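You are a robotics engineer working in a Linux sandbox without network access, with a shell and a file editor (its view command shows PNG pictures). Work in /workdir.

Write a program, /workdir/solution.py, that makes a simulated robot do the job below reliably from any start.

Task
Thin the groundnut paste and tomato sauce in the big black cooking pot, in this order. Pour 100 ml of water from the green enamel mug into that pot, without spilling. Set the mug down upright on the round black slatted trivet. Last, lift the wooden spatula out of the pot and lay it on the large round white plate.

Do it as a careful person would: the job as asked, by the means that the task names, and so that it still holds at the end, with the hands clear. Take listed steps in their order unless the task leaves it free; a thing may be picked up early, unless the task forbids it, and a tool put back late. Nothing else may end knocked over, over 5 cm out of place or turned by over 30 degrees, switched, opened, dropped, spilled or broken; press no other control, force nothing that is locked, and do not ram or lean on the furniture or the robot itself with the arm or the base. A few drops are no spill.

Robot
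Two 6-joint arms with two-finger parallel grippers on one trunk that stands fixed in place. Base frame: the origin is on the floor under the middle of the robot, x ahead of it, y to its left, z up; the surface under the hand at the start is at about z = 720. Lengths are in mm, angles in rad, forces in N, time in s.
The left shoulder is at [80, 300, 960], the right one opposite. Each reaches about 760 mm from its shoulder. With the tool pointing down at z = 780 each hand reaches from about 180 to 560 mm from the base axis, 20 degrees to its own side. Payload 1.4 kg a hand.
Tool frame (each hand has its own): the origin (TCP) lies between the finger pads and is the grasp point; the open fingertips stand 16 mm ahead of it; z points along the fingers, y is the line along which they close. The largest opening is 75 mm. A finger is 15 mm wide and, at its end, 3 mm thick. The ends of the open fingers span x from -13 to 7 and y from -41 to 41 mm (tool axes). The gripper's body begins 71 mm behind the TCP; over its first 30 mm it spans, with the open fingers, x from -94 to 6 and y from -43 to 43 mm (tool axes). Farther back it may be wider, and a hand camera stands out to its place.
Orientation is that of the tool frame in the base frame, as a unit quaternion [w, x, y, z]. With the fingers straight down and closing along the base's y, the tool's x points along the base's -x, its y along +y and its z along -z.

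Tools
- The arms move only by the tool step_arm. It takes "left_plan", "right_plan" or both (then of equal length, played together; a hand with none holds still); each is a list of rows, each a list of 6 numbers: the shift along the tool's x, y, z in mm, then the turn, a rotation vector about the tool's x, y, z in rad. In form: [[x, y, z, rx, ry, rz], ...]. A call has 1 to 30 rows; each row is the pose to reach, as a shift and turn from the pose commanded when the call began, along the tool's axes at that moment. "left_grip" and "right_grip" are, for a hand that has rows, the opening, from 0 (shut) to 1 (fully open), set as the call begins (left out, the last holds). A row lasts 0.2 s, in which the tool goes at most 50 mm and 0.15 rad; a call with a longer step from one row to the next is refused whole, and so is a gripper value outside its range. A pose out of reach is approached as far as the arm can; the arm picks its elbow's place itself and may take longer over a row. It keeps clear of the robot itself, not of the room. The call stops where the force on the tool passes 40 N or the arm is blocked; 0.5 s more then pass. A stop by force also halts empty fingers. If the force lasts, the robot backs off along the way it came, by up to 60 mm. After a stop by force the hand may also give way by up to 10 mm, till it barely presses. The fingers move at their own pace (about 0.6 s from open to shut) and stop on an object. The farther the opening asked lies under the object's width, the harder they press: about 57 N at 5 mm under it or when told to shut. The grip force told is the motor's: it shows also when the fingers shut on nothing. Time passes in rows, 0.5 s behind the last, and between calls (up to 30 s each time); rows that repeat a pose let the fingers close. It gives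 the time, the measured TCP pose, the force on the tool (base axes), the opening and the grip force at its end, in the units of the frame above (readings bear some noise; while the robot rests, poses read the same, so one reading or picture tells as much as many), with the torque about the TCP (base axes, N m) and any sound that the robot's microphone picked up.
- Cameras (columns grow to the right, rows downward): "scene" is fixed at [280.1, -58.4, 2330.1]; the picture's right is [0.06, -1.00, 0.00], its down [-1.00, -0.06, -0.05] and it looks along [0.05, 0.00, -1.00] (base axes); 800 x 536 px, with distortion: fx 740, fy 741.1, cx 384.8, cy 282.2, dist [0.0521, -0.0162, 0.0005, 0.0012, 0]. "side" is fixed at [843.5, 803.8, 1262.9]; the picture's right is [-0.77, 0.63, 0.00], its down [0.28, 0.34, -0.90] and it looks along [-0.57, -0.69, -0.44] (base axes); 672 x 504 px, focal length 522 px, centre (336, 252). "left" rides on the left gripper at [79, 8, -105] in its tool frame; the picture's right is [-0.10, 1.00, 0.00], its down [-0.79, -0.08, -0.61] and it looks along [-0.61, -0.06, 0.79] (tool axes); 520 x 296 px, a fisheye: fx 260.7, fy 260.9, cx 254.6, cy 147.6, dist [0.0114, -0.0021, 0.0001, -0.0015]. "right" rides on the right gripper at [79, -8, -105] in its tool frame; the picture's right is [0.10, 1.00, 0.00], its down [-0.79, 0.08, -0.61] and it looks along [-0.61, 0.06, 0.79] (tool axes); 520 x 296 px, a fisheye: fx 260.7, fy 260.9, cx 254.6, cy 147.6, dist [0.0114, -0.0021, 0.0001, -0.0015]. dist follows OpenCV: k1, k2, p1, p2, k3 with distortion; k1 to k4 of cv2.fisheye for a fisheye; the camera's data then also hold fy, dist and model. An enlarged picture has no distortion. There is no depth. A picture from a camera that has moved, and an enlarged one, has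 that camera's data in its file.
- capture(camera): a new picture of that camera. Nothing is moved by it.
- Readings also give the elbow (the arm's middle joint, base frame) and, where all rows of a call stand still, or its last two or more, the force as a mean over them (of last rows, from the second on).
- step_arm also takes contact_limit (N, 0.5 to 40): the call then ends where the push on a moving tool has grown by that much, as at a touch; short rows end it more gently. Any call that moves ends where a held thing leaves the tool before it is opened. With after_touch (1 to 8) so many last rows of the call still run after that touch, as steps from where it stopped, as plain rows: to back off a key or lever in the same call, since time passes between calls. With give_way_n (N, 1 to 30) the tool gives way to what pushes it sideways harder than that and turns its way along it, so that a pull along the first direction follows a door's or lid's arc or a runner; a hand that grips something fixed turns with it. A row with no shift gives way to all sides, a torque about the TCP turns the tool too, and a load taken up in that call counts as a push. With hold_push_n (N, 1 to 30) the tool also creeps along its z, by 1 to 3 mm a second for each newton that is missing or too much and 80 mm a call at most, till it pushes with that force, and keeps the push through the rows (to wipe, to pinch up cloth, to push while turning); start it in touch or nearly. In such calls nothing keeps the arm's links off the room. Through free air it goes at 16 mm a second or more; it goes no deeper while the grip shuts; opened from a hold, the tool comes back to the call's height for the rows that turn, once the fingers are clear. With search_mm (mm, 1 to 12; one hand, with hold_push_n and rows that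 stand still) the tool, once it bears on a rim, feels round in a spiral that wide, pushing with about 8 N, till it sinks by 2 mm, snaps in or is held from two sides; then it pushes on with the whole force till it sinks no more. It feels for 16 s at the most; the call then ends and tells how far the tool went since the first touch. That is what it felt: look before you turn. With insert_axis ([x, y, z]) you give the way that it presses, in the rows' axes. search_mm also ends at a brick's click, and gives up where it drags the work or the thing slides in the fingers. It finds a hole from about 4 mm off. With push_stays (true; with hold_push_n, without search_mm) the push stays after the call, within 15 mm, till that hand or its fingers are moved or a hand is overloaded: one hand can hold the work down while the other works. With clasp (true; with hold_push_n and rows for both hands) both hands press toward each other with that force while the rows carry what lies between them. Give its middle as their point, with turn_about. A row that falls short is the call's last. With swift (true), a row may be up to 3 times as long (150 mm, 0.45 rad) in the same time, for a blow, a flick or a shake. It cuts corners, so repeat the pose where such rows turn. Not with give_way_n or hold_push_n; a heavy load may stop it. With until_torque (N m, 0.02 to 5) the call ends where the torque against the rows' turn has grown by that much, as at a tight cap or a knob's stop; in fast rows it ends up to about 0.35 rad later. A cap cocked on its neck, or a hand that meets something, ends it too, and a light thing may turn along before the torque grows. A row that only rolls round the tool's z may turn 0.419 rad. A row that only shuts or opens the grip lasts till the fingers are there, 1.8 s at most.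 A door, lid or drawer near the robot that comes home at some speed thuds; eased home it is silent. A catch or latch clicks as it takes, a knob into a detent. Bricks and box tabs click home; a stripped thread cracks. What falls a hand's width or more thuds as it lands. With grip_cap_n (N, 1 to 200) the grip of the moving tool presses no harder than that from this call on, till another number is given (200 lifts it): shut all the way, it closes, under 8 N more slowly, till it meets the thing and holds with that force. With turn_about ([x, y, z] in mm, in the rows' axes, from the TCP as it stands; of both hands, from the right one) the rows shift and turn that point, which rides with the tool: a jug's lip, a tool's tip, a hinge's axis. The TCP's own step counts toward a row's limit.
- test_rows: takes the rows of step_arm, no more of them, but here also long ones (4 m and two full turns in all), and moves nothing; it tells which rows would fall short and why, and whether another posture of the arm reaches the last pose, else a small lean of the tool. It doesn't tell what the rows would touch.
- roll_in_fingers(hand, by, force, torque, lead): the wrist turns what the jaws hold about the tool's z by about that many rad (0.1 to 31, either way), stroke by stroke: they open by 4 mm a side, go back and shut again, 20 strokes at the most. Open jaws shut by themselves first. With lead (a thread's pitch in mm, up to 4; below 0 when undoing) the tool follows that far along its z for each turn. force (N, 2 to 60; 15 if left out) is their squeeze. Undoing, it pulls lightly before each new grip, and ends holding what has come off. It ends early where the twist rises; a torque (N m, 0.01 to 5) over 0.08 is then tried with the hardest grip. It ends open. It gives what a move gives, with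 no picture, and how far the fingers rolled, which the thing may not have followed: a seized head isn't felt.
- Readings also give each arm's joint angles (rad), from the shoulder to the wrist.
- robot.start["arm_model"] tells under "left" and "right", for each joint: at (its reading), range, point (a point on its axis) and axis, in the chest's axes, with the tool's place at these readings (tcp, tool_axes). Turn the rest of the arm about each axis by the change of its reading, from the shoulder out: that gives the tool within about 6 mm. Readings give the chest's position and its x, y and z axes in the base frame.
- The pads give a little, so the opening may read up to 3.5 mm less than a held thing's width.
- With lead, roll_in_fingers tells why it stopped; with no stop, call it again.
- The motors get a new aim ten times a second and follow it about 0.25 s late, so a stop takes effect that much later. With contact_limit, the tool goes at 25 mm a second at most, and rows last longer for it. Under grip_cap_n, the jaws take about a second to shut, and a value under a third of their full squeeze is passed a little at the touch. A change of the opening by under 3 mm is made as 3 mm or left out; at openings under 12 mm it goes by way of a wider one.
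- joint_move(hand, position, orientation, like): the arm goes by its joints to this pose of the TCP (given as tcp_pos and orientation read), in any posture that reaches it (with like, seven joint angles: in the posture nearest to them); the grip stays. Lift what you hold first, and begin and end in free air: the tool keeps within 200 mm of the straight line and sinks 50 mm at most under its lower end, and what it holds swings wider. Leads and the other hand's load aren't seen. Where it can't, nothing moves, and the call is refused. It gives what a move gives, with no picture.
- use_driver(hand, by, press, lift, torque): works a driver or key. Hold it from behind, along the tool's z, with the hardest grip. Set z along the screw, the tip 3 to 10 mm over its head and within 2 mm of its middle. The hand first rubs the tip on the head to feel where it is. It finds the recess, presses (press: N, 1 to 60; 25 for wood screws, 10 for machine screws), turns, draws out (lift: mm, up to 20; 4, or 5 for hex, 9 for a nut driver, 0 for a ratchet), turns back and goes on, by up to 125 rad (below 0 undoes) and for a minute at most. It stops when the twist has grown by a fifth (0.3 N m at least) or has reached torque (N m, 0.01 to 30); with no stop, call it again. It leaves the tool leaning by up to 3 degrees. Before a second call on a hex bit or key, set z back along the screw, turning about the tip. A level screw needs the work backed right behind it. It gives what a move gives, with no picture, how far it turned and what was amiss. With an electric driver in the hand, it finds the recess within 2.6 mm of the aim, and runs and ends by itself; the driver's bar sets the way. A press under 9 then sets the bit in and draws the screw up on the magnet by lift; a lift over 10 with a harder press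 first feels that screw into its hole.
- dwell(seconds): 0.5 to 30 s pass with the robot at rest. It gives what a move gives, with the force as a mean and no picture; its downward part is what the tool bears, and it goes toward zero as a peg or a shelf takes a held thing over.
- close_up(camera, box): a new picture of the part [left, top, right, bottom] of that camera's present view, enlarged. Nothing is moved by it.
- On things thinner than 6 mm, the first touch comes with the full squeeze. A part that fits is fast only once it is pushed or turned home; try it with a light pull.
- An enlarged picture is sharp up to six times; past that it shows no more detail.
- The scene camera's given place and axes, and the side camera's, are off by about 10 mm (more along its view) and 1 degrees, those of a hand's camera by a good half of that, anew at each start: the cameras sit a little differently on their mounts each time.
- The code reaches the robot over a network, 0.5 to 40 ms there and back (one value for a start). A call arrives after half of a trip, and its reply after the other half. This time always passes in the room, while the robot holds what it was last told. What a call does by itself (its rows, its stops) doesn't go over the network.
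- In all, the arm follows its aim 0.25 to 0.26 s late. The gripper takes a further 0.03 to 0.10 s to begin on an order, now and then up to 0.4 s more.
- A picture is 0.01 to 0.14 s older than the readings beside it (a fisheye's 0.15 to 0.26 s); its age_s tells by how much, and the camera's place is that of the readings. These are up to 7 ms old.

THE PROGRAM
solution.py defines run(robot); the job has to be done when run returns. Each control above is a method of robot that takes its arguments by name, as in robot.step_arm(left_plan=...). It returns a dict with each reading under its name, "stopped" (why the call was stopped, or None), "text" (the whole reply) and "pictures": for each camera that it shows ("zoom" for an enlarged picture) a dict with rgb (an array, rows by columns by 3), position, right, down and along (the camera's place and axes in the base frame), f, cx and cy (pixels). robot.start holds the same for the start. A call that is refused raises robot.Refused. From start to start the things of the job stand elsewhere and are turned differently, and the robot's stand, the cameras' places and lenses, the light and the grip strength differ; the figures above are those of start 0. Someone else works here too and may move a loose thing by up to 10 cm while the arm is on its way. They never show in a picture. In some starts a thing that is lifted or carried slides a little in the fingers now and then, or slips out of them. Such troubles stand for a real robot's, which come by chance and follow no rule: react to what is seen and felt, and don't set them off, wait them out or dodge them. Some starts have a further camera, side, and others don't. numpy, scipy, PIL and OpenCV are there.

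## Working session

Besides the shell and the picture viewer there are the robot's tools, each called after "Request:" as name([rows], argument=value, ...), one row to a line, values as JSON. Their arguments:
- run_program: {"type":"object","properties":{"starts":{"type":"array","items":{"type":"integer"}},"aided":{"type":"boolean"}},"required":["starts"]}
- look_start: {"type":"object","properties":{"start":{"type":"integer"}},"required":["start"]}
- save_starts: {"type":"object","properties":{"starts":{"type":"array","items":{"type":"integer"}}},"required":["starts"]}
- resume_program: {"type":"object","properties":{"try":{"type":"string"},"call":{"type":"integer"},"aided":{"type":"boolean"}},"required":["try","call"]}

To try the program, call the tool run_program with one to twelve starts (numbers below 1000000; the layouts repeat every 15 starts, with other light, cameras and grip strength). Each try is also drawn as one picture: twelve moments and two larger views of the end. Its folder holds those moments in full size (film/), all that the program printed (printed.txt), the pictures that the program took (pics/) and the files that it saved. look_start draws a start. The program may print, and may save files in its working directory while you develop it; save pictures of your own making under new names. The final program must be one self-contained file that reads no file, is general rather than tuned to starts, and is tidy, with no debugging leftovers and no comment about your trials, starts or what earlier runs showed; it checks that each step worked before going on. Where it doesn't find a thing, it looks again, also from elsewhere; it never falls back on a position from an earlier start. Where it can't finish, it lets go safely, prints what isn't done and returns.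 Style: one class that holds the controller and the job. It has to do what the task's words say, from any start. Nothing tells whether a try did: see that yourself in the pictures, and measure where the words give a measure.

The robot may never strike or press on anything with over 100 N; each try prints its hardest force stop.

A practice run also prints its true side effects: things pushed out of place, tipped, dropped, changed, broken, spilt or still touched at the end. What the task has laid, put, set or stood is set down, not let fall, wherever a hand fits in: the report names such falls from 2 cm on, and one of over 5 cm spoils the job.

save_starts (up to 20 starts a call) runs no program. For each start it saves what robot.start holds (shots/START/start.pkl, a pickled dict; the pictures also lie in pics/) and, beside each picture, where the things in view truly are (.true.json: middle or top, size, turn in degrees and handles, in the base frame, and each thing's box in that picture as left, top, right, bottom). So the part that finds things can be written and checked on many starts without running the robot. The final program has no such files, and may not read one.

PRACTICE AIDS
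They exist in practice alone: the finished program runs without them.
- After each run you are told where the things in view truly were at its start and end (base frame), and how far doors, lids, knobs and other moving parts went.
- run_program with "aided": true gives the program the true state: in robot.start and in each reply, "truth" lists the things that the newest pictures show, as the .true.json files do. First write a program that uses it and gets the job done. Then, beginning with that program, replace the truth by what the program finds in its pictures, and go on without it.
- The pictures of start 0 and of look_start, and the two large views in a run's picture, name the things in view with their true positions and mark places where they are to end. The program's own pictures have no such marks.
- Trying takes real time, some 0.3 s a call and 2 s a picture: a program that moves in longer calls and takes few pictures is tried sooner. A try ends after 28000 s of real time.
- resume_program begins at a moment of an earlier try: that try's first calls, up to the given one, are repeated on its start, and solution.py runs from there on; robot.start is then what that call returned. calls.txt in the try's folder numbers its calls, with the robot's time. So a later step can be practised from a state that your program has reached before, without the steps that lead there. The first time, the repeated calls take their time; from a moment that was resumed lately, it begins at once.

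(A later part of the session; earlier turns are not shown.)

Request:
run_program(starts=[214,216,218,219,220,221,222,223,224,225])

```text
start 214: the program ran to its end; ended at 202 s after 135 calls; force stops 0; side effects: none; picture: runs/021_start214/film.png
truly, at the start (base frame, mm): enamel mug middle [450.0, -129.0, 760.0], turned -172.0 degrees; black cooking pot middle [480.0, 148.0, 780.0], turned 180.0 degrees; trivet top [369.0, -327.0, 738.0], turned 15.0 degrees; wooden spatula middle [420.0, 75.0, 816.0], turned 64.0 degrees; dinner plate middle [410.0, 448.0, 732.0], turned 180.0 degrees; trivet middle [369.0, -327.0, 729.0], turned 15.0 degrees; milk jug middle [615.0, 273.0, 770.0], turned -80.0 degrees; back left ring knob middle [617.0, -315.0, 767.0], turned to 0.0 degrees (shut 0.0, open 160.0); front left ring knob middle [617.0, -205.0, 767.0], turned to 0.0 degrees (shut 0.0, open 160.0); groundnut paste middle [533.0, 108.0, 743.0]; back right ring knob middle [617.0, -450.0, 767.0], turned to 0.0 degrees (shut 0.0, open 160.0); plastic jug middle [670.0, -373.0, 937.0], turned -4.0 degrees; groundnut bowl middle [625.0, 438.0, 754.0], turned 180.0 degrees; front right ring knob middle [617.0, -560.0, 767.0], turned to 0.0 degrees (shut 0.0, open 160.0); kitchen scale tare button middle [589.0, 578.0, 739.0], slid to -0.0 (shut 0.0, open 2.0); large burner cap middle [758.0, -249.0, 830.0], turned -180.0 degrees
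truly, at the end (base frame, mm): enamel mug middle [356.0, -318.0, 778.0], turned 162.0 degrees; black cooking pot middle [480.0, 148.0, 780.0], turned 180.0 degrees; trivet top [369.0, -327.0, 738.0], turned 15.0 degrees; wooden spatula middle [408.0, 448.0, 748.0], turned 61.0 degrees; dinner plate middle [410.0, 448.0, 732.0], turned 180.0 degrees; trivet middle [369.0, -327.0, 729.0], turned 15.0 degrees
truly, parts that move: back left ring knob turns from 0 (shut) to 160 (open) degrees: 0 at the start, 0 to 0 on the way, 0 at the end; front left ring knob turns from 0 (shut) to 160 (open) degrees: 0 at the start, 0 to 0 on the way, 0 at the end; back right ring knob turns from 0 (shut) to 160 (open) degrees: 0 at the start, 0 to 0 on the way, 0 at the end; front right ring knob turns from 0 (shut) to 160 (open) degrees: 0 at the start, 0 to 0 on the way, 0 at the end; kitchen scale tare button slides from 0 (shut) to 2 (open) mm: -0 at the start, -0 to -0 on the way, -0 at the end; right table drawer slides from 0 (shut) to 320 (open) mm: -0 at the start, -0 to -0 on the way, -0 at the end
Trouble: stopped in row 8 (left hand): the held thing left the tool; the commanded pose is now the measured one.
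The spatula slipped out of the fingers on the way.
About 98 ml of water went into the pot.
The job is done.

start 216: the program ran to its end; ended at 171 s after 113 calls; force stops 0; side effects: none; picture: runs/021_start216/film.png
truly, at the start (base frame, mm): enamel mug middle [545.0, -276.0, 760.0], turned 157.0 degrees; black cooking pot middle [530.0, 18.0, 780.0], turned 180.0 degrees; trivet top [439.0, -518.0, 738.0], turned -45.0 degrees; wooden spatula middle [470.0, -55.0, 816.0], turned 64.0 degrees; dinner plate middle [415.0, 375.0, 732.0], turned 5.0 degrees; trivet middle [439.0, -518.0, 729.0], turned -45.0 degrees; front left ring knob middle [667.0, -255.0, 767.0], turned to 0.0 degrees (shut 0.0, open 160.0); back left ring knob middle [667.0, -365.0, 767.0], turned to 0.0 degrees (shut 0.0, open 160.0); groundnut bowl middle [675.0, 308.0, 754.0], turned 180.0 degrees; kitchen scale tare button middle [639.0, 448.0, 739.0], slid to -0.0 (shut 0.0, open 2.0); milk jug middle [665.0, 143.0, 770.0], turned -80.0 degrees; plastic jug middle [720.0, -423.0, 937.0], turned -4.0 degrees; back right ring knob middle [667.0, -500.0, 767.0], turned to 0.0 degrees (shut 0.0, open 160.0); groundnut paste middle [583.0, -22.0, 743.0]; large burner cap middle [808.0, -299.0, 830.0], turned -180.0 degrees; kitchen scale middle [725.0, 503.0, 729.0], turned -90.0 degrees
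truly, at the end (base frame, mm): enamel mug middle [447.0, -498.0, 778.0], turned 112.0 degrees; black cooking pot middle [530.0, 18.0, 780.0], turned 180.0 degrees; trivet top [439.0, -518.0, 738.0], turned -45.0 degrees; wooden spatula middle [412.0, 374.0, 748.0], turned 65.0 degrees; dinner plate middle [415.0, 375.0, 732.0], turned 5.0 degrees; trivet middle [439.0, -518.0, 729.0], turned -45.0 degrees
truly, parts that move: front left ring knob turns from 0 (shut) to 160 (open) degrees: 0 at the start, 0 to 0 on the way, 0 at the end; back left ring knob turns from 0 (shut) to 160 (open) degrees: 0 at the start, 0 to 0 on the way, 0 at the end; kitchen scale tare button slides from 0 (shut) to 2 (open) mm: -0 at the start, -0 to -0 on the way, -0 at the end; back right ring knob turns from 0 (shut) to 160 (open) degrees: 0 at the start, 0 to 0 on the way, 0 at the end; front right ring knob turns from 0 (shut) to 160 (open) degrees: 0 at the start, 0 to 0 on the way, 0 at the end
About 95 ml of water went into the pot.
The job is done.

start 218: the program ran to its end; ended at 166 s after 114 calls; force stops 0; side effects: none; picture: runs/021_start218/film.png
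truly, at the start (base frame, mm): enamel mug middle [575.0, -176.0, 760.0], turned 174.0 degrees; black cooking pot middle [489.0, 110.0, 780.0], turned 180.0 degrees; trivet top [408.0, -400.0, 738.0], turned 45.0 degrees; wooden spatula middle [429.0, 37.0, 816.0], turned 64.0 degrees; dinner plate middle [419.0, 410.0, 732.0], turned 180.0 degrees; trivet middle [408.0, -400.0, 729.0], turned 45.0 degrees; milk jug middle [624.0, 235.0, 770.0], turned -80.0 degrees; groundnut bowl middle [634.0, 400.0, 754.0], turned 180.0 degrees; back left ring knob middle [667.0, -315.0, 767.0], turned to 0.0 degrees (shut 0.0, open 160.0); groundnut paste middle [542.0, 70.0, 743.0]; front left ring knob middle [667.0, -205.0, 767.0], turned to 0.0 degrees (shut 0.0, open 160.0); back right ring knob middle [667.0, -450.0, 767.0], turned to 0.0 degrees (shut 0.0, open 160.0); plastic jug middle [720.0, -373.0, 937.0], turned -4.0 degrees; kitchen scale tare button middle [598.0, 540.0, 739.0], slid to -0.0 (shut 0.0, open 2.0); salt dish middle [744.0, 230.0, 743.0], turned 180.0 degrees; front right ring knob middle [667.0, -560.0, 767.0], turned to 0.0 degrees (shut 0.0, open 160.0)
truly, at the end (base frame, mm): enamel mug middle [406.0, -386.0, 778.0], turned 135.0 degrees; black cooking pot middle [489.0, 110.0, 780.0], turned 180.0 degrees; trivet top [408.0, -400.0, 738.0], turned 45.0 degrees; wooden spatula middle [422.0, 413.0, 748.0], turned 26.0 degrees; dinner plate middle [419.0, 410.0, 732.0], turned -180.0 degrees; trivet middle [408.0, -400.0, 729.0], turned 45.0 degrees
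truly, parts that move: back left ring knob turns from 0 (shut) to 160 (open) degrees: 0 at the start, 0 to 0 on the way, 0 at the end; front left ring knob turns from 0 (shut) to 160 (open) degrees: 0 at the start, 0 to 0 on the way, 0 at the end; back right ring knob turns from 0 (shut) to 160 (open) degrees: 0 at the start, 0 to 0 on the way, 0 at the end; kitchen scale tare button slides from 0 (shut) to 2 (open) mm: -0 at the start, -0 to -0 on the way, -0 at the end; front right ring knob turns from 0 (shut) to 160 (open) degrees: 0 at the start, 0 to 0 on the way, 0 at the end; right table drawer slides from 0 (shut) to 320 (open) mm: -0 at the start, -0 to -0 on the way, -0 at the end
About 103 ml of water went into the pot.
The job is done.

start 219: the program ran to its end; ended at 172 s after 119 calls; force stops 0; side effects: none; picture: runs/021_start219/film.png
truly, at the start (base frame, mm): enamel mug middle [455.0, -144.0, 760.0], turned 180.0 degrees; black cooking pot middle [480.0, 136.0, 780.0], turned 180.0 degrees; trivet top [516.0, -340.0, 738.0], turned -142.0 degrees; wooden spatula middle [420.0, 63.0, 816.0], turned 64.0 degrees; dinner plate middle [380.0, 538.0, 732.0], turned -4.0 degrees; trivet middle [516.0, -340.0, 729.0], turned -142.0 degrees; milk jug middle [615.0, 260.0, 770.0], turned -80.0 degrees; back left ring knob middle [617.0, -265.0, 767.0], turned to 0.0 degrees (shut 0.0, open 160.0); back right ring knob middle [617.0, -400.0, 767.0], turned to 0.0 degrees (shut 0.0, open 160.0); groundnut paste middle [533.0, 96.0, 743.0]; plastic jug middle [670.0, -323.0, 937.0], turned -4.0 degrees; front left ring knob middle [617.0, -155.0, 767.0], turned to 0.0 degrees (shut 0.0, open 160.0); groundnut bowl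 middle [625.0, 426.0, 754.0], turned 180.0 degrees; front right ring knob middle [617.0, -510.0, 767.0], turned to 0.0 degrees (shut 0.0, open 160.0); kitchen scale tare button middle [589.0, 566.0, 739.0], slid to -0.0 (shut 0.0, open 2.0); salt dish middle [735.0, 256.0, 743.0], turned 180.0 degrees
truly, at the end (base frame, mm): enamel mug middle [492.0, -333.0, 778.0], turned 149.0 degrees; black cooking pot middle [480.0, 136.0, 780.0], turned 180.0 degrees; trivet top [516.0, -340.0, 738.0], turned -142.0 degrees; wooden spatula middle [384.0, 543.0, 748.0], turned 63.0 degrees; dinner plate middle [380.0, 538.0, 732.0], turned -4.0 degrees
truly, parts that move: back left ring knob turns from 0 (shut) to 160 (open) degrees: 0 at the start, 0 to 0 on the way, 0 at the end; back right ring knob turns from 0 (shut) to 160 (open) degrees: 0 at the start, 0 to 0 on the way, 0 at the end; front left ring knob turns from 0 (shut) to 160 (open) degrees: 0 at the start, 0 to 0 on the way, 0 at the end; front right ring knob turns from 0 (shut) to 160 (open) degrees: 0 at the start, 0 to 0 on the way, 0 at the end; kitchen scale tare button slides from 0 (shut) to 2 (open) mm: -0 at the start, -0 to -0 on the way, -0 at the end
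About 102 ml of water went into the pot.
The job is done.

start 220: the program ran to its end; ended at 168 s after 115 calls; force stops 0; side effects: none; picture: runs/021_start220/film.png
truly, at the start (base frame, mm): enamel mug middle [357.0, -239.0, 760.0], turned 114.0 degrees; black cooking pot middle [480.0, 114.0, 780.0], turned 180.0 degrees; trivet top [395.0, -436.0, 738.0], turned 77.0 degrees; wooden spatula middle [420.0, 41.0, 816.0], turned 64.0 degrees; dinner plate middle [378.0, 451.0, 732.0], turned 95.0 degrees; trivet middle [395.0, -436.0, 729.0], turned 77.0 degrees; milk jug middle [615.0, 239.0, 770.0], turned -80.0 degrees; front left ring knob middle [617.0, -255.0, 767.0], turned to 0.0 degrees (shut 0.0, open 160.0); back left ring knob middle [617.0, -365.0, 767.0], turned to 0.0 degrees (shut 0.0, open 160.0); groundnut bowl middle [625.0, 404.0, 754.0], turned 180.0 degrees; groundnut paste middle [533.0, 74.0, 743.0]; plastic jug middle [670.0, -423.0, 937.0], turned -4.0 degrees; back right ring knob middle [617.0, -500.0, 767.0], turned to 0.0 degrees (shut 0.0, open 160.0); kitchen scale tare button middle [589.0, 544.0, 739.0], slid to -0.0 (shut 0.0, open 2.0); large burner cap middle [758.0, -299.0, 830.0], turned -180.0 degrees; salt dish middle [735.0, 234.0, 743.0], turned 180.0 degrees
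truly, at the end (base frame, mm): enamel mug middle [432.0, -444.0, 778.0], turned 21.0 degrees; black cooking pot middle [480.0, 114.0, 780.0], turned 180.0 degrees; trivet top [395.0, -436.0, 738.0], turned 77.0 degrees; wooden spatula middle [385.0, 451.0, 748.0], turned 53.0 degrees; dinner plate middle [378.0, 451.0, 732.0], turned 95.0 degrees; trivet middle [395.0, -436.0, 729.0], turned 77.0 degrees
truly, parts that move: front left ring knob turns from 0 (shut) to 160 (open) degrees: 0 at the start, 0 to 0 on the way, 0 at the end; back left ring knob turns from 0 (shut) to 160 (open) degrees: 0 at the start, 0 to 0 on the way, 0 at the end; back right ring knob turns from 0 (shut) to 160 (open) degrees: 0 at the start, 0 to 0 on the way, 0 at the end; kitchen scale tare button slides from 0 (shut) to 2 (open) mm: -0 at the start, -0 to -0 on the way, -0 at the end; front right ring knob turns from 0 (shut) to 160 (open) degrees: 0 at the start, 0 to 0 on the way, 0 at the end; right table drawer slides from 0 (shut) to 320 (open) mm: -0 at the start, -0 to -0 on the way, -0 at the end
About 97 ml of water went into the pot.
The job is done.

start 221: the program ran to its end; ended at 208 s after 134 calls; force stops 0; side effects: spilled 28 ml or g; something was spilt; picture: runs/021_start221/film.png
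truly, at the start (base frame, mm): enamel mug middle [472.0, -85.0, 760.0], turned 168.0 degrees; black cooking pot middle [480.0, 204.0, 780.0], turned 180.0 degrees; trivet top [409.0, -335.0, 738.0], turned -30.0 degrees; wooden spatula middle [420.0, 131.0, 816.0], turned 64.0 degrees; dinner plate middle [410.0, 504.0, 732.0], turned 180.0 degrees; trivet middle [409.0, -335.0, 729.0], turned -30.0 degrees; groundnut paste middle [533.0, 164.0, 743.0]; milk jug middle [615.0, 329.0, 770.0], turned -80.0 degrees; back left ring knob middle [617.0, -265.0, 767.0], turned to 0.0 degrees (shut 0.0, open 160.0); back right ring knob middle [617.0, -400.0, 767.0], turned to 0.0 degrees (shut 0.0, open 160.0); plastic jug middle [670.0, -323.0, 937.0], turned -4.0 degrees; front left ring knob middle [617.0, -155.0, 767.0], turned to 0.0 degrees (shut 0.0, open 160.0); front right ring knob middle [617.0, -510.0, 767.0], turned to 0.0 degrees (shut 0.0, open 160.0); groundnut bowl middle [625.0, 494.0, 754.0], turned 180.0 degrees; salt dish middle [735.0, 324.0, 743.0], turned 180.0 degrees; large burner cap middle [758.0, -199.0, 830.0], turned -180.0 degrees
truly, at the end (base frame, mm): enamel mug middle [409.0, -320.0, 778.0], turned 146.0 degrees; black cooking pot middle [480.0, 204.0, 780.0], turned 180.0 degrees; trivet top [409.0, -335.0, 738.0], turned -30.0 degrees; wooden spatula middle [415.0, 512.0, 748.0], turned 55.0 degrees; dinner plate middle [410.0, 504.0, 732.0], turned 180.0 degrees; trivet middle [409.0, -335.0, 729.0], turned -30.0 degrees
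truly, parts that move: back left ring knob turns from 0 (shut) to 160 (open) degrees: 0 at the start, 0 to 0 on the way, 0 at the end; back right ring knob turns from 0 (shut) to 160 (open) degrees: 0 at the start, 0 to 0 on the way, 0 at the end; front left ring knob turns from 0 (shut) to 160 (open) degrees: 0 at the start, 0 to 0 on the way, 0 at the end; front right ring knob turns from 0 (shut) to 160 (open) degrees: 0 at the start, 0 to 0 on the way, 0 at the end; kitchen scale tare button slides from 0 (shut) to 2 (open) mm: -0 at the start, -0 to -0 on the way, -0 at the end
Trouble: stopped in row 7 (right hand): the held thing left the tool; the commanded pose is now the measured one.
The mug slipped out of the fingers on the way.
About 94 ml of water went into the pot.
Not done: spill nothing (about 27 ml were lost).

start 222: the program ran to its end; ended at 159 s after 105 calls; force stops 0; side effects: none; picture: runs/021_start222/film.png
truly, at the start (base frame, mm): enamel mug middle [396.0, -180.0, 760.0], turned -176.0 degrees; black cooking pot middle [480.0, 121.0, 780.0], turned 180.0 degrees; trivet top [515.0, -385.0, 738.0], turned 100.0 degrees; wooden spatula middle [420.0, 48.0, 816.0], turned 64.0 degrees; dinner plate middle [379.0, 429.0, 732.0], turned -90.0 degrees; trivet middle [515.0, -385.0, 729.0], turned 100.0 degrees; milk jug middle [615.0, 246.0, 770.0], turned -80.0 degrees; back left ring knob middle [617.0, -265.0, 767.0], turned to 0.0 degrees (shut 0.0, open 160.0); back right ring knob middle [617.0, -400.0, 767.0], turned to 0.0 degrees (shut 0.0, open 160.0); plastic jug middle [670.0, -323.0, 937.0], turned -4.0 degrees; groundnut bowl middle [625.0, 411.0, 754.0], turned 180.0 degrees; front left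 ring knob middle [617.0, -155.0, 767.0], turned to 0.0 degrees (shut 0.0, open 160.0); groundnut paste middle [533.0, 81.0, 743.0]; front right ring knob middle [617.0, -510.0, 767.0], turned to 0.0 degrees (shut 0.0, open 160.0); kitchen scale tare button middle [589.0, 551.0, 739.0], slid to -0.0 (shut 0.0, open 2.0); salt dish middle [735.0, 241.0, 743.0], turned 180.0 degrees
truly, at the end (base frame, mm): enamel mug middle [482.0, -376.0, 778.0], turned 138.0 degrees; black cooking pot middle [480.0, 121.0, 780.0], turned 180.0 degrees; trivet top [515.0, -385.0, 738.0], turned 100.0 degrees; wooden spatula middle [379.0, 427.0, 748.0], turned 66.0 degrees; dinner plate middle [379.0, 429.0, 732.0], turned -90.0 degrees
truly, parts that move: back left ring knob turns from 0 (shut) to 160 (open) degrees: 0 at the start, 0 to 0 on the way, 0 at the end; back right ring knob turns from 0 (shut) to 160 (open) degrees: 0 at the start, 0 to 0 on the way, 0 at the end; front left ring knob turns from 0 (shut) to 160 (open) degrees: 0 at the start, 0 to 0 on the way, 0 at the end; front right ring knob turns from 0 (shut) to 160 (open) degrees: 0 at the start, 0 to 0 on the way, 0 at the end; kitchen scale tare button slides from 0 (shut) to 2 (open) mm: -0 at the start, -0 to -0 on the way, -0 at the end
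About 96 ml of water went into the pot.
The job is done.

start 223: the program ran to its end; ended at 159 s after 105 calls; force stops 0; side effects: none; picture: runs/021_start223/film.png
truly, at the start (base frame, mm): enamel mug middle [533.0, -251.0, 760.0], turned 9.0 degrees; black cooking pot middle [480.0, 35.0, 780.0], turned 180.0 degrees; trivet top [461.0, -438.0, 738.0], turned -61.0 degrees; wooden spatula middle [420.0, -38.0, 816.0], turned 64.0 degrees; dinner plate middle [410.0, 335.0, 732.0], turned 180.0 degrees; trivet middle [461.0, -438.0, 729.0], turned -61.0 degrees; front left ring knob middle [617.0, -255.0, 767.0], turned to 0.0 degrees (shut 0.0, open 160.0); back left ring knob middle [617.0, -365.0, 767.0], turned to 0.0 degrees (shut 0.0, open 160.0); groundnut bowl middle [625.0, 325.0, 754.0], turned 180.0 degrees; milk jug middle [615.0, 160.0, 770.0], turned -80.0 degrees; kitchen scale tare button middle [589.0, 465.0, 739.0], slid to -0.0 (shut 0.0, open 2.0); plastic jug middle [670.0, -423.0, 937.0], turned -4.0 degrees; back right ring knob middle [617.0, -500.0, 767.0], turned to 0.0 degrees (shut 0.0, open 160.0); groundnut paste middle [533.0, -5.0, 743.0]; large burner cap middle [758.0, -299.0, 830.0], turned -180.0 degrees; kitchen scale middle [675.0, 520.0, 729.0], turned -90.0 degrees
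truly, at the end (base frame, mm): enamel mug middle [461.0, -451.0, 778.0], turned -20.0 degrees; black cooking pot middle [480.0, 35.0, 780.0], turned 180.0 degrees; trivet top [461.0, -438.0, 738.0], turned -61.0 degrees; wooden spatula middle [412.0, 344.0, 748.0], turned 45.0 degrees; dinner plate middle [410.0, 335.0, 732.0], turned -180.0 degrees; trivet middle [461.0, -438.0, 729.0], turned -61.0 degrees
truly, parts that move: front left ring knob turns from 0 (shut) to 160 (open) degrees: 0 at the start, 0 to 0 on the way, 0 at the end; back left ring knob turns from 0 (shut) to 160 (open) degrees: 0 at the start, 0 to 0 on the way, 0 at the end; kitchen scale tare button slides from 0 (shut) to 2 (open) mm: -0 at the start, -0 to -0 on the way, -0 at the end; back right ring knob turns from 0 (shut) to 160 (open) degrees: 0 at the start, 0 to 0 on the way, 0 at the end; front right ring knob turns from 0 (shut) to 160 (open) degrees: 0 at the start, 0 to 0 on the way, 0 at the end; right table drawer slides from 0 (shut) to 320 (open) mm: -0 at the start, -0 to -0 on the way, -0 at the end
About 102 ml of water went into the pot.
The job is done.

start 224: the program ran to its end; ended at 163 s after 111 calls; force stops 0; side effects: none; picture: runs/021_start224/film.png
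truly, at the start (base frame, mm): enamel mug middle [542.0, -158.0, 760.0], turned -173.0 degrees; black cooking pot middle [480.0, 118.0, 780.0], turned 180.0 degrees; trivet top [441.0, -353.0, 738.0], turned -58.0 degrees; wooden spatula middle [420.0, 45.0, 816.0], turned 64.0 degrees; dinner plate middle [376.0, 463.0, 732.0], turned 3.0 degrees; trivet middle [441.0, -353.0, 729.0], turned -58.0 degrees; back left ring knob middle [617.0, -265.0, 767.0], turned to 0.0 degrees (shut 0.0, open 160.0); milk jug middle [615.0, 243.0, 770.0], turned -80.0 degrees; back right ring knob middle [617.0, -400.0, 767.0], turned to 0.0 degrees (shut 0.0, open 160.0); plastic jug middle [670.0, -323.0, 937.0], turned -4.0 degrees; groundnut bowl middle [625.0, 408.0, 754.0], turned 180.0 degrees; front left ring knob middle [617.0, -155.0, 767.0], turned to 0.0 degrees (shut 0.0, open 160.0); groundnut paste middle [533.0, 78.0, 743.0]; front right ring knob middle [617.0, -510.0, 767.0], turned to 0.0 degrees (shut 0.0, open 160.0); right table drawer middle [484.0, 130.0, 616.0], slid to -0.0 (shut 0.0, open 320.0); kitchen scale tare button middle [589.0, 548.0, 739.0], slid to -0.0 (shut 0.0, open 2.0)
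truly, at the end (base frame, mm): enamel mug middle [423.0, -356.0, 778.0], turned -153.0 degrees; black cooking pot middle [480.0, 118.0, 780.0], turned 180.0 degrees; trivet top [441.0, -353.0, 738.0], turned -58.0 degrees; wooden spatula middle [375.0, 466.0, 748.0], turned 65.0 degrees; dinner plate middle [376.0, 463.0, 732.0], turned 4.0 degrees; trivet middle [441.0, -353.0, 729.0], turned -58.0 degrees
truly, parts that move: back left ring knob turns from 0 (shut) to 160 (open) degrees: 0 at the start, 0 to 0 on the way, 0 at the end; back right ring knob turns from 0 (shut) to 160 (open) degrees: 0 at the start, 0 to 0 on the way, 0 at the end; front left ring knob turns from 0 (shut) to 160 (open) degrees: 0 at the start, 0 to 0 on the way, 0 at the end; front right ring knob turns from 0 (shut) to 160 (open) degrees: 0 at the start, 0 to 0 on the way, 0 at the end; right table drawer slides from 0 (shut) to 320 (open) mm: -0 at the start, -0 to -0 on the way, -0 at the end; kitchen scale tare button slides from 0 (shut) to 2 (open) mm: -0 at the start, -0 to -0 on the way, -0 at the end; left table drawer slides from 0 (shut) to 320 (open) mm: 0 at the start, 0 to 0 on the way, 0 at the end
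About 105 ml of water went into the pot.
The job is done.

start 225: the program ran to its end; ended at 170 s after 112 calls; force stops 0; side effects: none; picture: runs/021_start225/film.png
truly, at the start (base frame, mm): enamel mug middle [461.0, -278.0, 760.0], turned 17.0 degrees; black cooking pot middle [480.0, 18.0, 780.0], turned 180.0 degrees; trivet top [341.0, -513.0, 738.0], turned -13.0 degrees; wooden spatula middle [420.0, -55.0, 816.0], turned 64.0 degrees; dinner plate middle [366.0, 333.0, 732.0], turned -87.0 degrees; front left ring knob middle [617.0, -255.0, 767.0], turned to 0.0 degrees (shut 0.0, open 160.0); back left ring knob middle [617.0, -365.0, 767.0], turned to 0.0 degrees (shut 0.0, open 160.0); trivet middle [341.0, -513.0, 729.0], turned -13.0 degrees; groundnut bowl middle [625.0, 308.0, 754.0], turned 180.0 degrees; kitchen scale tare button middle [589.0, 448.0, 739.0], slid to -0.0 (shut 0.0, open 2.0); milk jug middle [615.0, 143.0, 770.0], turned -80.0 degrees; plastic jug middle [670.0, -423.0, 937.0], turned -4.0 degrees; back right ring knob middle [617.0, -500.0, 767.0], turned to 0.0 degrees (shut 0.0, open 160.0); groundnut paste middle [533.0, -22.0, 743.0]; large burner cap middle [758.0, -299.0, 830.0], turned -180.0 degrees; kitchen scale middle [675.0, 503.0, 729.0], turned -90.0 degrees
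truly, at the end (base frame, mm): enamel mug middle [339.0, -527.0, 778.0], turned -77.0 degrees; black cooking pot middle [480.0, 18.0, 780.0], turned 180.0 degrees; trivet top [341.0, -513.0, 738.0], turned -13.0 degrees; wooden spatula middle [362.0, 337.0, 748.0], turned 68.0 degrees; dinner plate middle [366.0, 333.0, 732.0], turned -87.0 degrees; trivet middle [341.0, -513.0, 729.0], turned -13.0 degrees
truly, parts that move: front left ring knob turns from 0 (shut) to 160 (open) degrees: 0 at the start, 0 to 0 on the way, 0 at the end; back left ring knob turns from 0 (shut) to 160 (open) degrees: 0 at the start, 0 to 0 on the way, 0 at the end; kitchen scale tare button slides from 0 (shut) to 2 (open) mm: -0 at the start, -0 to -0 on the way, -0 at the end; back right ring knob turns from 0 (shut) to 160 (open) degrees: 0 at the start, 0 to 0 on the way, 0 at the end; front right ring knob turns from 0 (shut) to 160 (open) degrees: 0 at the start, 0 to 0 on the way, 0 at the end
About 103 ml of water went into the pot.
The job is done.
```

```bash
cd /workdir; ls; ls dev dev/src; wc -l dev/src/*; ls runs | tail -20
```

```text
__pycache__
dev
pics
runs
shots
solution.py
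start0
view
dev:
build.sh
dv.py
e1.py
e2.py
e3.py
e4.py
e5.py
e6.py
e7.py
e8.py
ed.py
exp2.py
exp3.py
hook.py
io_.py
lib.py
mk_exp.py
mont.py
sh.py
show.py
src
src_v1
src_v2
src_v3
src_v4
summ.py
t_clut.py
t_dry.py
t_dump.py
t_find.py
t_fing.py
t_fing2.py
t_fit.py
t_flat.py
t_flat2.py
t_geo.py
t_geo2.py
t_ik.py
t_jug.py
t_lev.py
t_near.py
t_obs.py
t_obs2.py
t_plan.py
t_r2.py
t_rad.py
t_rep.py
t_ring.py
t_scene.py
t_scene2.py
t_sp.py
t_tab.py
t_triv.py
t_wat.py
vis.py
x_0.py
x_1.py
x_dump.py
x_mug.py
x_p.py
x_spat.py

dev/src:
a_geom.py
b_vis.py
c_arm.py
d_job.py
   96 dev/src/a_geom.py
  222 dev/src/b_vis.py
  103 dev/src/c_arm.py
  769 dev/src/d_job.py
 1190 total
016_start8
017_start105
017_start106
017_start108
018_start106
018_start108
019_start105
019_start106
019_start108
020_start108
021_start214
021_start216
021_start218
021_start219
021_start220
021_start221
021_start222
021_start223
021_start224
021_start225
```

```bash
cd /workdir; cat dev/src/a_geom.py dev/src/b_vis.py
```

```text
"""Pour 100 ml of water from the mug into the pot, stand the mug on the trivet, lay the spatula on the plate.

The scene camera gives rough places.  The hand cameras, calibrated on their own fingertips, give exact ones:
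known outlines (rims, the spatula) are fitted to the edges in their pictures.  The right hand pinches the mug's
wall and pours, while the left hand's camera measures the mug's tilt; the left hand then moves the spatula.
Lengths are in mm, volumes in ml, forces in N, and angles in degrees wherever they are written out.
"""
import contextlib
import itertools

import cv2
import numpy as np
from scipy.ndimage import gaussian_filter1d
from scipy.optimize import brentq
from scipy.spatial.transform import Rotation

X, Y, Z = np.eye(3)
inv, norm = np.linalg.inv, np.linalg.norm

POUR_ML, LEEWAY_ML = 100.0, 8.0  # what is to be poured, and how far from that it may be
TABLE_Z = 720.0
MUG_RIM, MUG_BEAD, MUG_BORE, MUG_HEIGHT = 43.2, 1.45, 38.9, 78.5
MUG_FLOOR, STAIN_DEPTH = 76.0, 26.5  # below the rim: the inner floor, and a stained ring that is not the water's edge
LIP_HEAD = 5.0  # how high the water stands over the lip when it stops running
MOST_TILT = 83.0  # as far as the wrist tips the mug
POT_BORE, POT_HEIGHT = 141.0, 118.5
PLATE_RADIUS, PLATE_HEIGHT = 135.5, 24.0
TRIVET_RADIUS, TRIVET_HEIGHT = 91.0, 18.0
# Half the spatula's width along its length, from the handle's end to the blade's edge.
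SPATULA = np.array([[-165, 12.6], [-60, 11.8], [20, 11.2], [39, 12.2], [51, 15.5], [64, 22.3], [78, 28.3],
                    [98, 31.7], [124, 33.2], [145, 33.2]])
# The outline of one open finger as its camera sees it (tool frame), from the inner edge round the tip.
FINGER = np.array([[-38.3, 37.5, -28], [-6.5, 37.5, 16], [3.9, 37.5, 16], [3.9, 40.6, 16], [3, 46.1, -9.9],
                   [3, 53.8, -28]])


# ---------------------------------------------------------------- geometry

def unit(v):
    return v / norm(v, axis=-1, keepdims=True)


def shift(x=0.0, y=0.0, z=0.0):
    pose = np.eye(4)
    pose[:3, 3] = x, y, z
    return pose


def twist(move):
    """The pose made of a shift and a rotation vector."""
    pose = shift(*move[:3])
    pose[:3, :3] = Rotation.from_rotvec(move[3:]).as_matrix()
    return pose


def untwist(pose):
    return np.r_[pose[:3, 3], Rotation.from_matrix(pose[:3, :3]).as_rotvec()]


def turn(axis, degrees):
    return twist(np.r_[0, 0, 0, unit(np.asarray(axis, float)) * np.radians(degrees)])


def apply(pose, points):
    return points @ pose[:3, :3].T + pose[:3, 3]


def spin(degrees):
    """The level unit vector (or vectors) at this heading."""
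    angle = np.radians(degrees)
    return np.stack([np.cos(angle), np.sin(angle), np.zeros_like(angle)], -1)


def heading(v):
    return np.degrees(np.arctan2(v[1], v[0]))


def wrap(degrees):
    return (degrees + 180) % 360 - 180


def angle_between(a, b):
    return np.degrees(np.arccos(np.clip(unit(a) @ unit(b), -1, 1)))


def fingers_down(yaw, pitch):
    """The tool's orientation with its fingers pitched forward from straight down, heading along yaw."""
    return turn(Z, yaw) @ turn(Y, 180 - pitch)


def facing(pose, yaw):
    """The pose of a round thing, turned about its own axis so that its x heads along yaw."""
    side = unit(np.cross(pose[:3, 2], spin(yaw)))
    turned = pose.copy()
    turned[:3, 0], turned[:3, 1] = np.cross(side, pose[:3, 2]), side
    return turned

# ---------------------------------------------------------------- pictures

def camera_pose(picture):
    pose = shift(*picture['position'])
    pose[:3, :3] = Rotation.from_matrix(np.array([picture[k] for k in ('right', 'down', 'along')]).T).as_matrix()
    return pose


def project(view, points):
    """The pixels of points of the base frame."""
    local = (points - view['pose'][:3, 3]) @ view['pose'][:3, :3]
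    depth = local[..., 2:]
    if view.get('model') == 'fisheye':
        radius = norm(local[..., :2], axis=-1, keepdims=True) + 1e-9
        angle = np.arctan2(radius, depth)
        flat = local[..., :2] / radius * angle * np.polyval([*view['dist'][::-1], 1], angle ** 2)
    else:
        flat = local[..., :2] / np.maximum(depth, 1e-3)
        if view.get('model') == 'radial':
            k1, k2, p1, p2, k3 = view['dist']
            square = np.minimum((flat ** 2).sum(-1, keepdims=True), 1)
            flat = flat * (np.polyval([k3, k2, k1, 1], square) + 2 * (flat @ [p2, p1])[..., None]) + square * [p2, p1]
    return flat * [view['f'], view.get('fy', view['f'])] + [view['cx'], view['cy']]


def sample(image, pixels):
    """The image's values at a grid of pixels; not a number outside it."""
    return cv2.remap(image, pixels.astype(np.float32), None, cv2.INTER_LINEAR, borderValue=(np.nan,) * 4)


def ring(radius, bead, inner, outer):
    """The outline of a round rim.

    inner and outer weigh its two edges, each on the far and on the near side; above zero if the rim is darker.
    """
    out = spin(np.arange(0, 360, 3))

    def outline(eye):
        sight = unit(eye - radius * out)
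        side = unit(np.cross(np.cross(Z, out), sight)) * np.sign(eye[2])
        near = (sight * out).sum(1, keepdims=True) > 0.35
        edges = [(radius * out + sign * bead * side, np.where(near, weights[1], weights[0]) * sign * side)
                 for sign, weights in ((-1, inner), (1, outer)) if weights]
        return tuple(np.concatenate(part) for part in zip(*edges))
    return outline


def polyline(corners, spacing):
    """Evenly spaced points on a line through the corners, with the line's direction at each."""
    run = np.r_[0, np.cumsum(norm(np.diff(corners, axis=0), axis=1))]
    at = np.arange(spacing / 2, run[-1], spacing)
    points = np.stack([np.interp(at, run, axis) for axis in corners.T], -1)
    return points, unit(np.diff(corners, axis=0))[np.searchsorted(run, at) - 1]


def spatula_outline(eye):
    """Points on the spatula's edge, and the way in which the picture brightens at each, as seen from eye."""
    half = np.c_[SPATULA, np.zeros(len(SPATULA))]
    points, along = polyline(np.r_[half[::-1], half * [1, -1, 1]], 3.0)
    return points, unit(np.cross(along, points - eye)) * np.sign(eye[2])


def finger_outline(eye):
    """The same for the two open fingers."""
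    parts = []
    for side in (1, -1):
        points, along = polyline(FINGER * [1, side, 1], 1.5)
        parts.append((points, side * unit(np.cross(along, points - eye))))
    return tuple(np.concatenate(part) for part in zip(*parts))


# Each outline, with the channel of the picture in which it shows best and the contrast of a clear edge there.
OUTLINES = {
    'mug': (ring(MUG_RIM, MUG_BEAD, (1, 0.1), (0.15, 1)), 'enamel', 0.04),
    'pot': (ring(POT_BORE + 0.7, 0.7, (-1, -1), None), 'blue', 0.06),
    'plate': (ring(PLATE_RADIUS, 0, None, (-1, -1)), 'blue', 0.06),
    'trivet': (ring(TRIVET_RADIUS, 0, None, (1, 0.5)), 'warmth', 0.12),
    'spatula': (spatula_outline, 'wood', 0.04),
    'flat spatula': (spatula_outline, 'tan', 0.04),
    'fingers': (finger_outline, 'red', 0.04),
}


def search(view, thing, poses, reach, step, scales=(1,), level=True):
    """Slide a thing's outline over the picture from each of the poses; give each one's score and end, best first.

    It slides in its own plane if level, or else across the line of sight, and is also tried nearer and farther.
    """
    outline, image, contrast = OUTLINES[thing]
    found = []
    for pose in poses:
        plane = pose.copy()
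        if not level:
            plane[:3, 2] = unit(view['pose'][:3, 3] - pose[:3, 3])
            plane = facing(plane, heading(plane[:, 2]) + 90)
        eye, local = inv(plane)[:3] @ view['pose'][:, 3], inv(plane) @ pose
        points, across = outline(inv(pose)[:3] @ view['pose'][:, 3])
        before_lens = apply(local, points)[:, 2] / eye[2] < 0.5
        points, across = points[before_lens], across[before_lens]
        flat, nudged = (eye + (p - eye) * eye[2] / (eye[2] - p[:, 2:])
                        for p in (apply(local, points), apply(local, points + 0.01 * across)))
        ways = (unit(nudged - flat) * norm(across, axis=1)[:, None] / norm(across, axis=1).sum())[:, :2]
        size = np.ceil(abs(flat[:, :2]).max(0) * max(scales) / step).astype(int) + 2
        slide = int(reach / step)
        grid = np.stack(np.meshgrid(*(np.arange(-n - slide, n + slide + 1) * step for n in size), [0]), -1)[:, :, 0]
        shades = cv2.GaussianBlur(sample(view[image], project(view, apply(plane, grid))), (5, 5), 0.9)
        slope = np.nan_to_num(np.stack(np.gradient(shades)[::-1], -1) / (abs(shades[..., None]) + 15))
        slope /= norm(slope, axis=-1, keepdims=True) + contrast
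        best = -np.inf, pose
        for scale in scales:
            kernel = np.zeros((2 * size[1] + 1, 2 * size[0] + 1, 2), np.float32)
            columns, rows = (np.round(flat[:, :2] * scale / step).astype(int) + size).T
            np.add.at(kernel, (rows, columns), ways)
            _, score, _, spot = cv2.minMaxLoc(cv2.matchTemplate(slope, kernel, cv2.TM_CCORR))
            if score > best[0]:
                centre = np.r_[(np.array(spot) - slide) * step, 0]
                best = score, plane @ shift(*(eye + (centre - eye) / scale)) @ local
        found.append(best)
    return sorted(found, key=lambda match: -match[0])


def nearest_edges(image, pixels, normals, band):
    """How far along its normal each pixel lies from an edge that brightens that way, and that edge's contrast."""
    offsets = np.arange(-band - 1, band + 1.1, 0.5)
    profiles = sample(image, pixels[:, None] + offsets[:, None] * normals[:, None])
    rise = np.nan_to_num(np.gradient(profiles, axis=1) / (abs(profiles).mean(1, keepdims=True) + 15))
    peaks = rise[:, 1:-1] * (rise[:, 1:-1] >= rise[:, :-2]) * (rise[:, 1:-1] > rise[:, 2:])
    rows, index = np.arange(len(rise)), (peaks * np.exp(-0.5 * (offsets[1:-1] / band) ** 2)).argmax(1)
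    before, top, after = (rise[rows, index + k] for k in range(3))
    finer = np.clip((before - after) / np.minimum(before - 2 * top + after, -1e-9), -2, 2) / 4
    return offsets[index + 1] + finer, peaks[rows, index]


def fit(view, thing, pose, bands, spread):
    """Move an outline onto the nearest edges; give the share of it that then lies on one, and its pose.

    bands are the ever narrower reaches (mm) of the search; spread says how far the pose may go, in mm along
    its axes and in degrees about them.
    """
    first, (outline, image, contrast) = pose, OUTLINES[thing]
    spread = np.array(spread) * np.repeat([1, np.pi / 180], 3)
    smooth = cv2.GaussianBlur(view[image], (5, 5), 0.7)
    for band in np.repeat(bands, 2):
        points, across = outline(inv(pose)[:3] @ view['pose'][:, 3])
        pixels = project(view, apply(pose, points))
        normals = (project(view, apply(pose, points + 0.01 * unit(across))) - pixels) * 100
        band, normals = max(2.0, band * np.median(norm(normals, axis=1))), unit(normals)
        gaps, rise = nearest_edges(smooth, pixels, normals, band)
        clarity = np.minimum(rise / contrast, 1)
        effect = np.stack([((project(view, apply(pose @ twist(nudge), points)) - pixels) * normals).sum(1)
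                           for nudge in np.diag(spread) * 1e-4], -1) * 1e4
        strain, tolerance, move = untwist(inv(first) @ pose) / spread, max(0.4, band / 5), np.zeros(6)
        for _ in range(10):
            weight = norm(across, axis=1) * clarity / (tolerance ** 2 + (gaps - effect @ move) ** 2)
            move = np.linalg.solve((effect.T * weight) @ effect + np.eye(6), (effect.T * weight) @ gaps - strain)
        pose = pose @ twist(move * spread)
    on_edge = (clarity > 0.2) & (abs(gaps - effect @ move) < 2.5 * tolerance)
    shown = np.isfinite(sample(smooth, pixels[:, None] + [[-band], [band]] * normals[:, None])).all(1)
    weights = norm(across, axis=1)
    return weights @ on_edge / max(weights @ shown, 0.4 * weights.sum()), pose


def make_view(picture, pose):
    """A picture with its camera's pose and the channels that outlines are sought in."""
    rgb = picture['rgb'].astype(np.float32)
    red, green, blue = np.moveaxis(rgb, -1, 0)
    mug = cv2.dilate((cv2.blur(greenness(rgb), (3, 3)) > 0.08).astype(np.uint8), np.ones((3, 3), np.uint8))
    channels = {'red': red, 'blue': blue, 'wood': 0.2 * red + 1.3 * green - blue,
                'tan': np.maximum(red + 0.5 * green - 1.3 * blue, 0) + 10,
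                'enamel': rgb.mean(-1) + 4 * np.maximum(green - np.maximum(red, blue) - 2, 0),
                'warmth': np.where(mug, np.float32(np.nan), np.maximum(2 * red - 1.6 * blue, 0) + 10)}
    return dict(picture, rgb=rgb, pose=pose, **channels)


def leaning(pose, degrees):
    """The pose, and the pose tipped to each of eight sides."""
    return [pose] + [pose @ turn(spin(way), degrees) for way in range(0, 360, 45)]


def greenness(rgb):
    return (rgb[..., 1] - np.maximum(rgb[..., 0], rgb[..., 2])) / (rgb[..., 1] + 20)


def handle_heading(view, mug):
    """Which way the mug's handle points, from a picture taken high above it."""
    ways = np.arange(360)
    grid = np.arange(56, 72, 2)[:, None, None] * spin(ways) - 22 * Z
    green = np.nan_to_num(greenness(sample(view['rgb'], project(view, mug[:3, 3] + grid)))) > 0.06
    share = gaussian_filter1d(green.mean(0), 3, mode='wrap')
    return share.max(), wrap(ways[(share - gaussian_filter1d(share, 20, mode='wrap')).argmax()])


def clutter_round(view, place, radii, headings):
    """How much of the table is taken between two radii round a place, at each of these headings."""
    ways = np.arange(0, 360, 2)
    grid = np.linspace(*radii, 11)[:, None, None] * spin(ways) + np.r_[place[:2, 3], TABLE_Z + 35]
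    colour = np.log(sample(view['rgb'], project(view, grid)) + 10)
    odd = np.nan_to_num(norm(colour - np.nanmedian(colour, axis=(0, 1)), axis=-1)) > 0.5
    clutter = gaussian_filter1d((odd & (grid[..., 0] > 300)).mean(0), 5, mode='wrap')
    return np.interp(headings, ways, clutter, period=360)


def water_depth(view, mug):
    """How far below the rim the water meets the far wall, which is bluer under it; with the step's clearness."""
    mug = facing(mug, heading(mug[:3, 3] - view['pose'][:3, 3]))
    eye = inv(mug)[:3] @ view['pose'][:, 3]
    depths = np.arange(10, MUG_FLOOR, 0.2)
    wall = MUG_BORE * spin(np.arange(-55, 55.1, 0.5)) - depths[:, None, None] * Z
    passage = eye + (wall - eye) * eye[2] / (eye[2] - wall[..., 2:])
    colour = np.log(sample(view['rgb'], project(view, apply(mug, wall))) + 5)
    colour[norm(passage, axis=-1) > MUG_BORE - 1] = np.nan
    seen = np.isfinite(colour[..., 0]).sum(1) > 60
    depths, colour = depths[seen], colour[seen]
    change = np.diff(colour @ [-1, 0.3, 0.7], axis=0)
    tint = np.r_[0, np.cumsum(np.nanmean(np.clip(change, -0.05, 0.05), axis=1))]
    rise = gaussian_filter1d(tint, 2.5, order=1)
    lag = np.arange(len(tint))
    step = tint[np.minimum(lag + 5, lag[-1])] - tint[np.maximum(lag - 5, 0)]
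    step[abs(depths - STAIN_DEPTH) < 5.5] *= 0.3
    near = abs(lag - step.argmax()) <= 5
    return step.max(), depths[(rise * near).argmax()]
```

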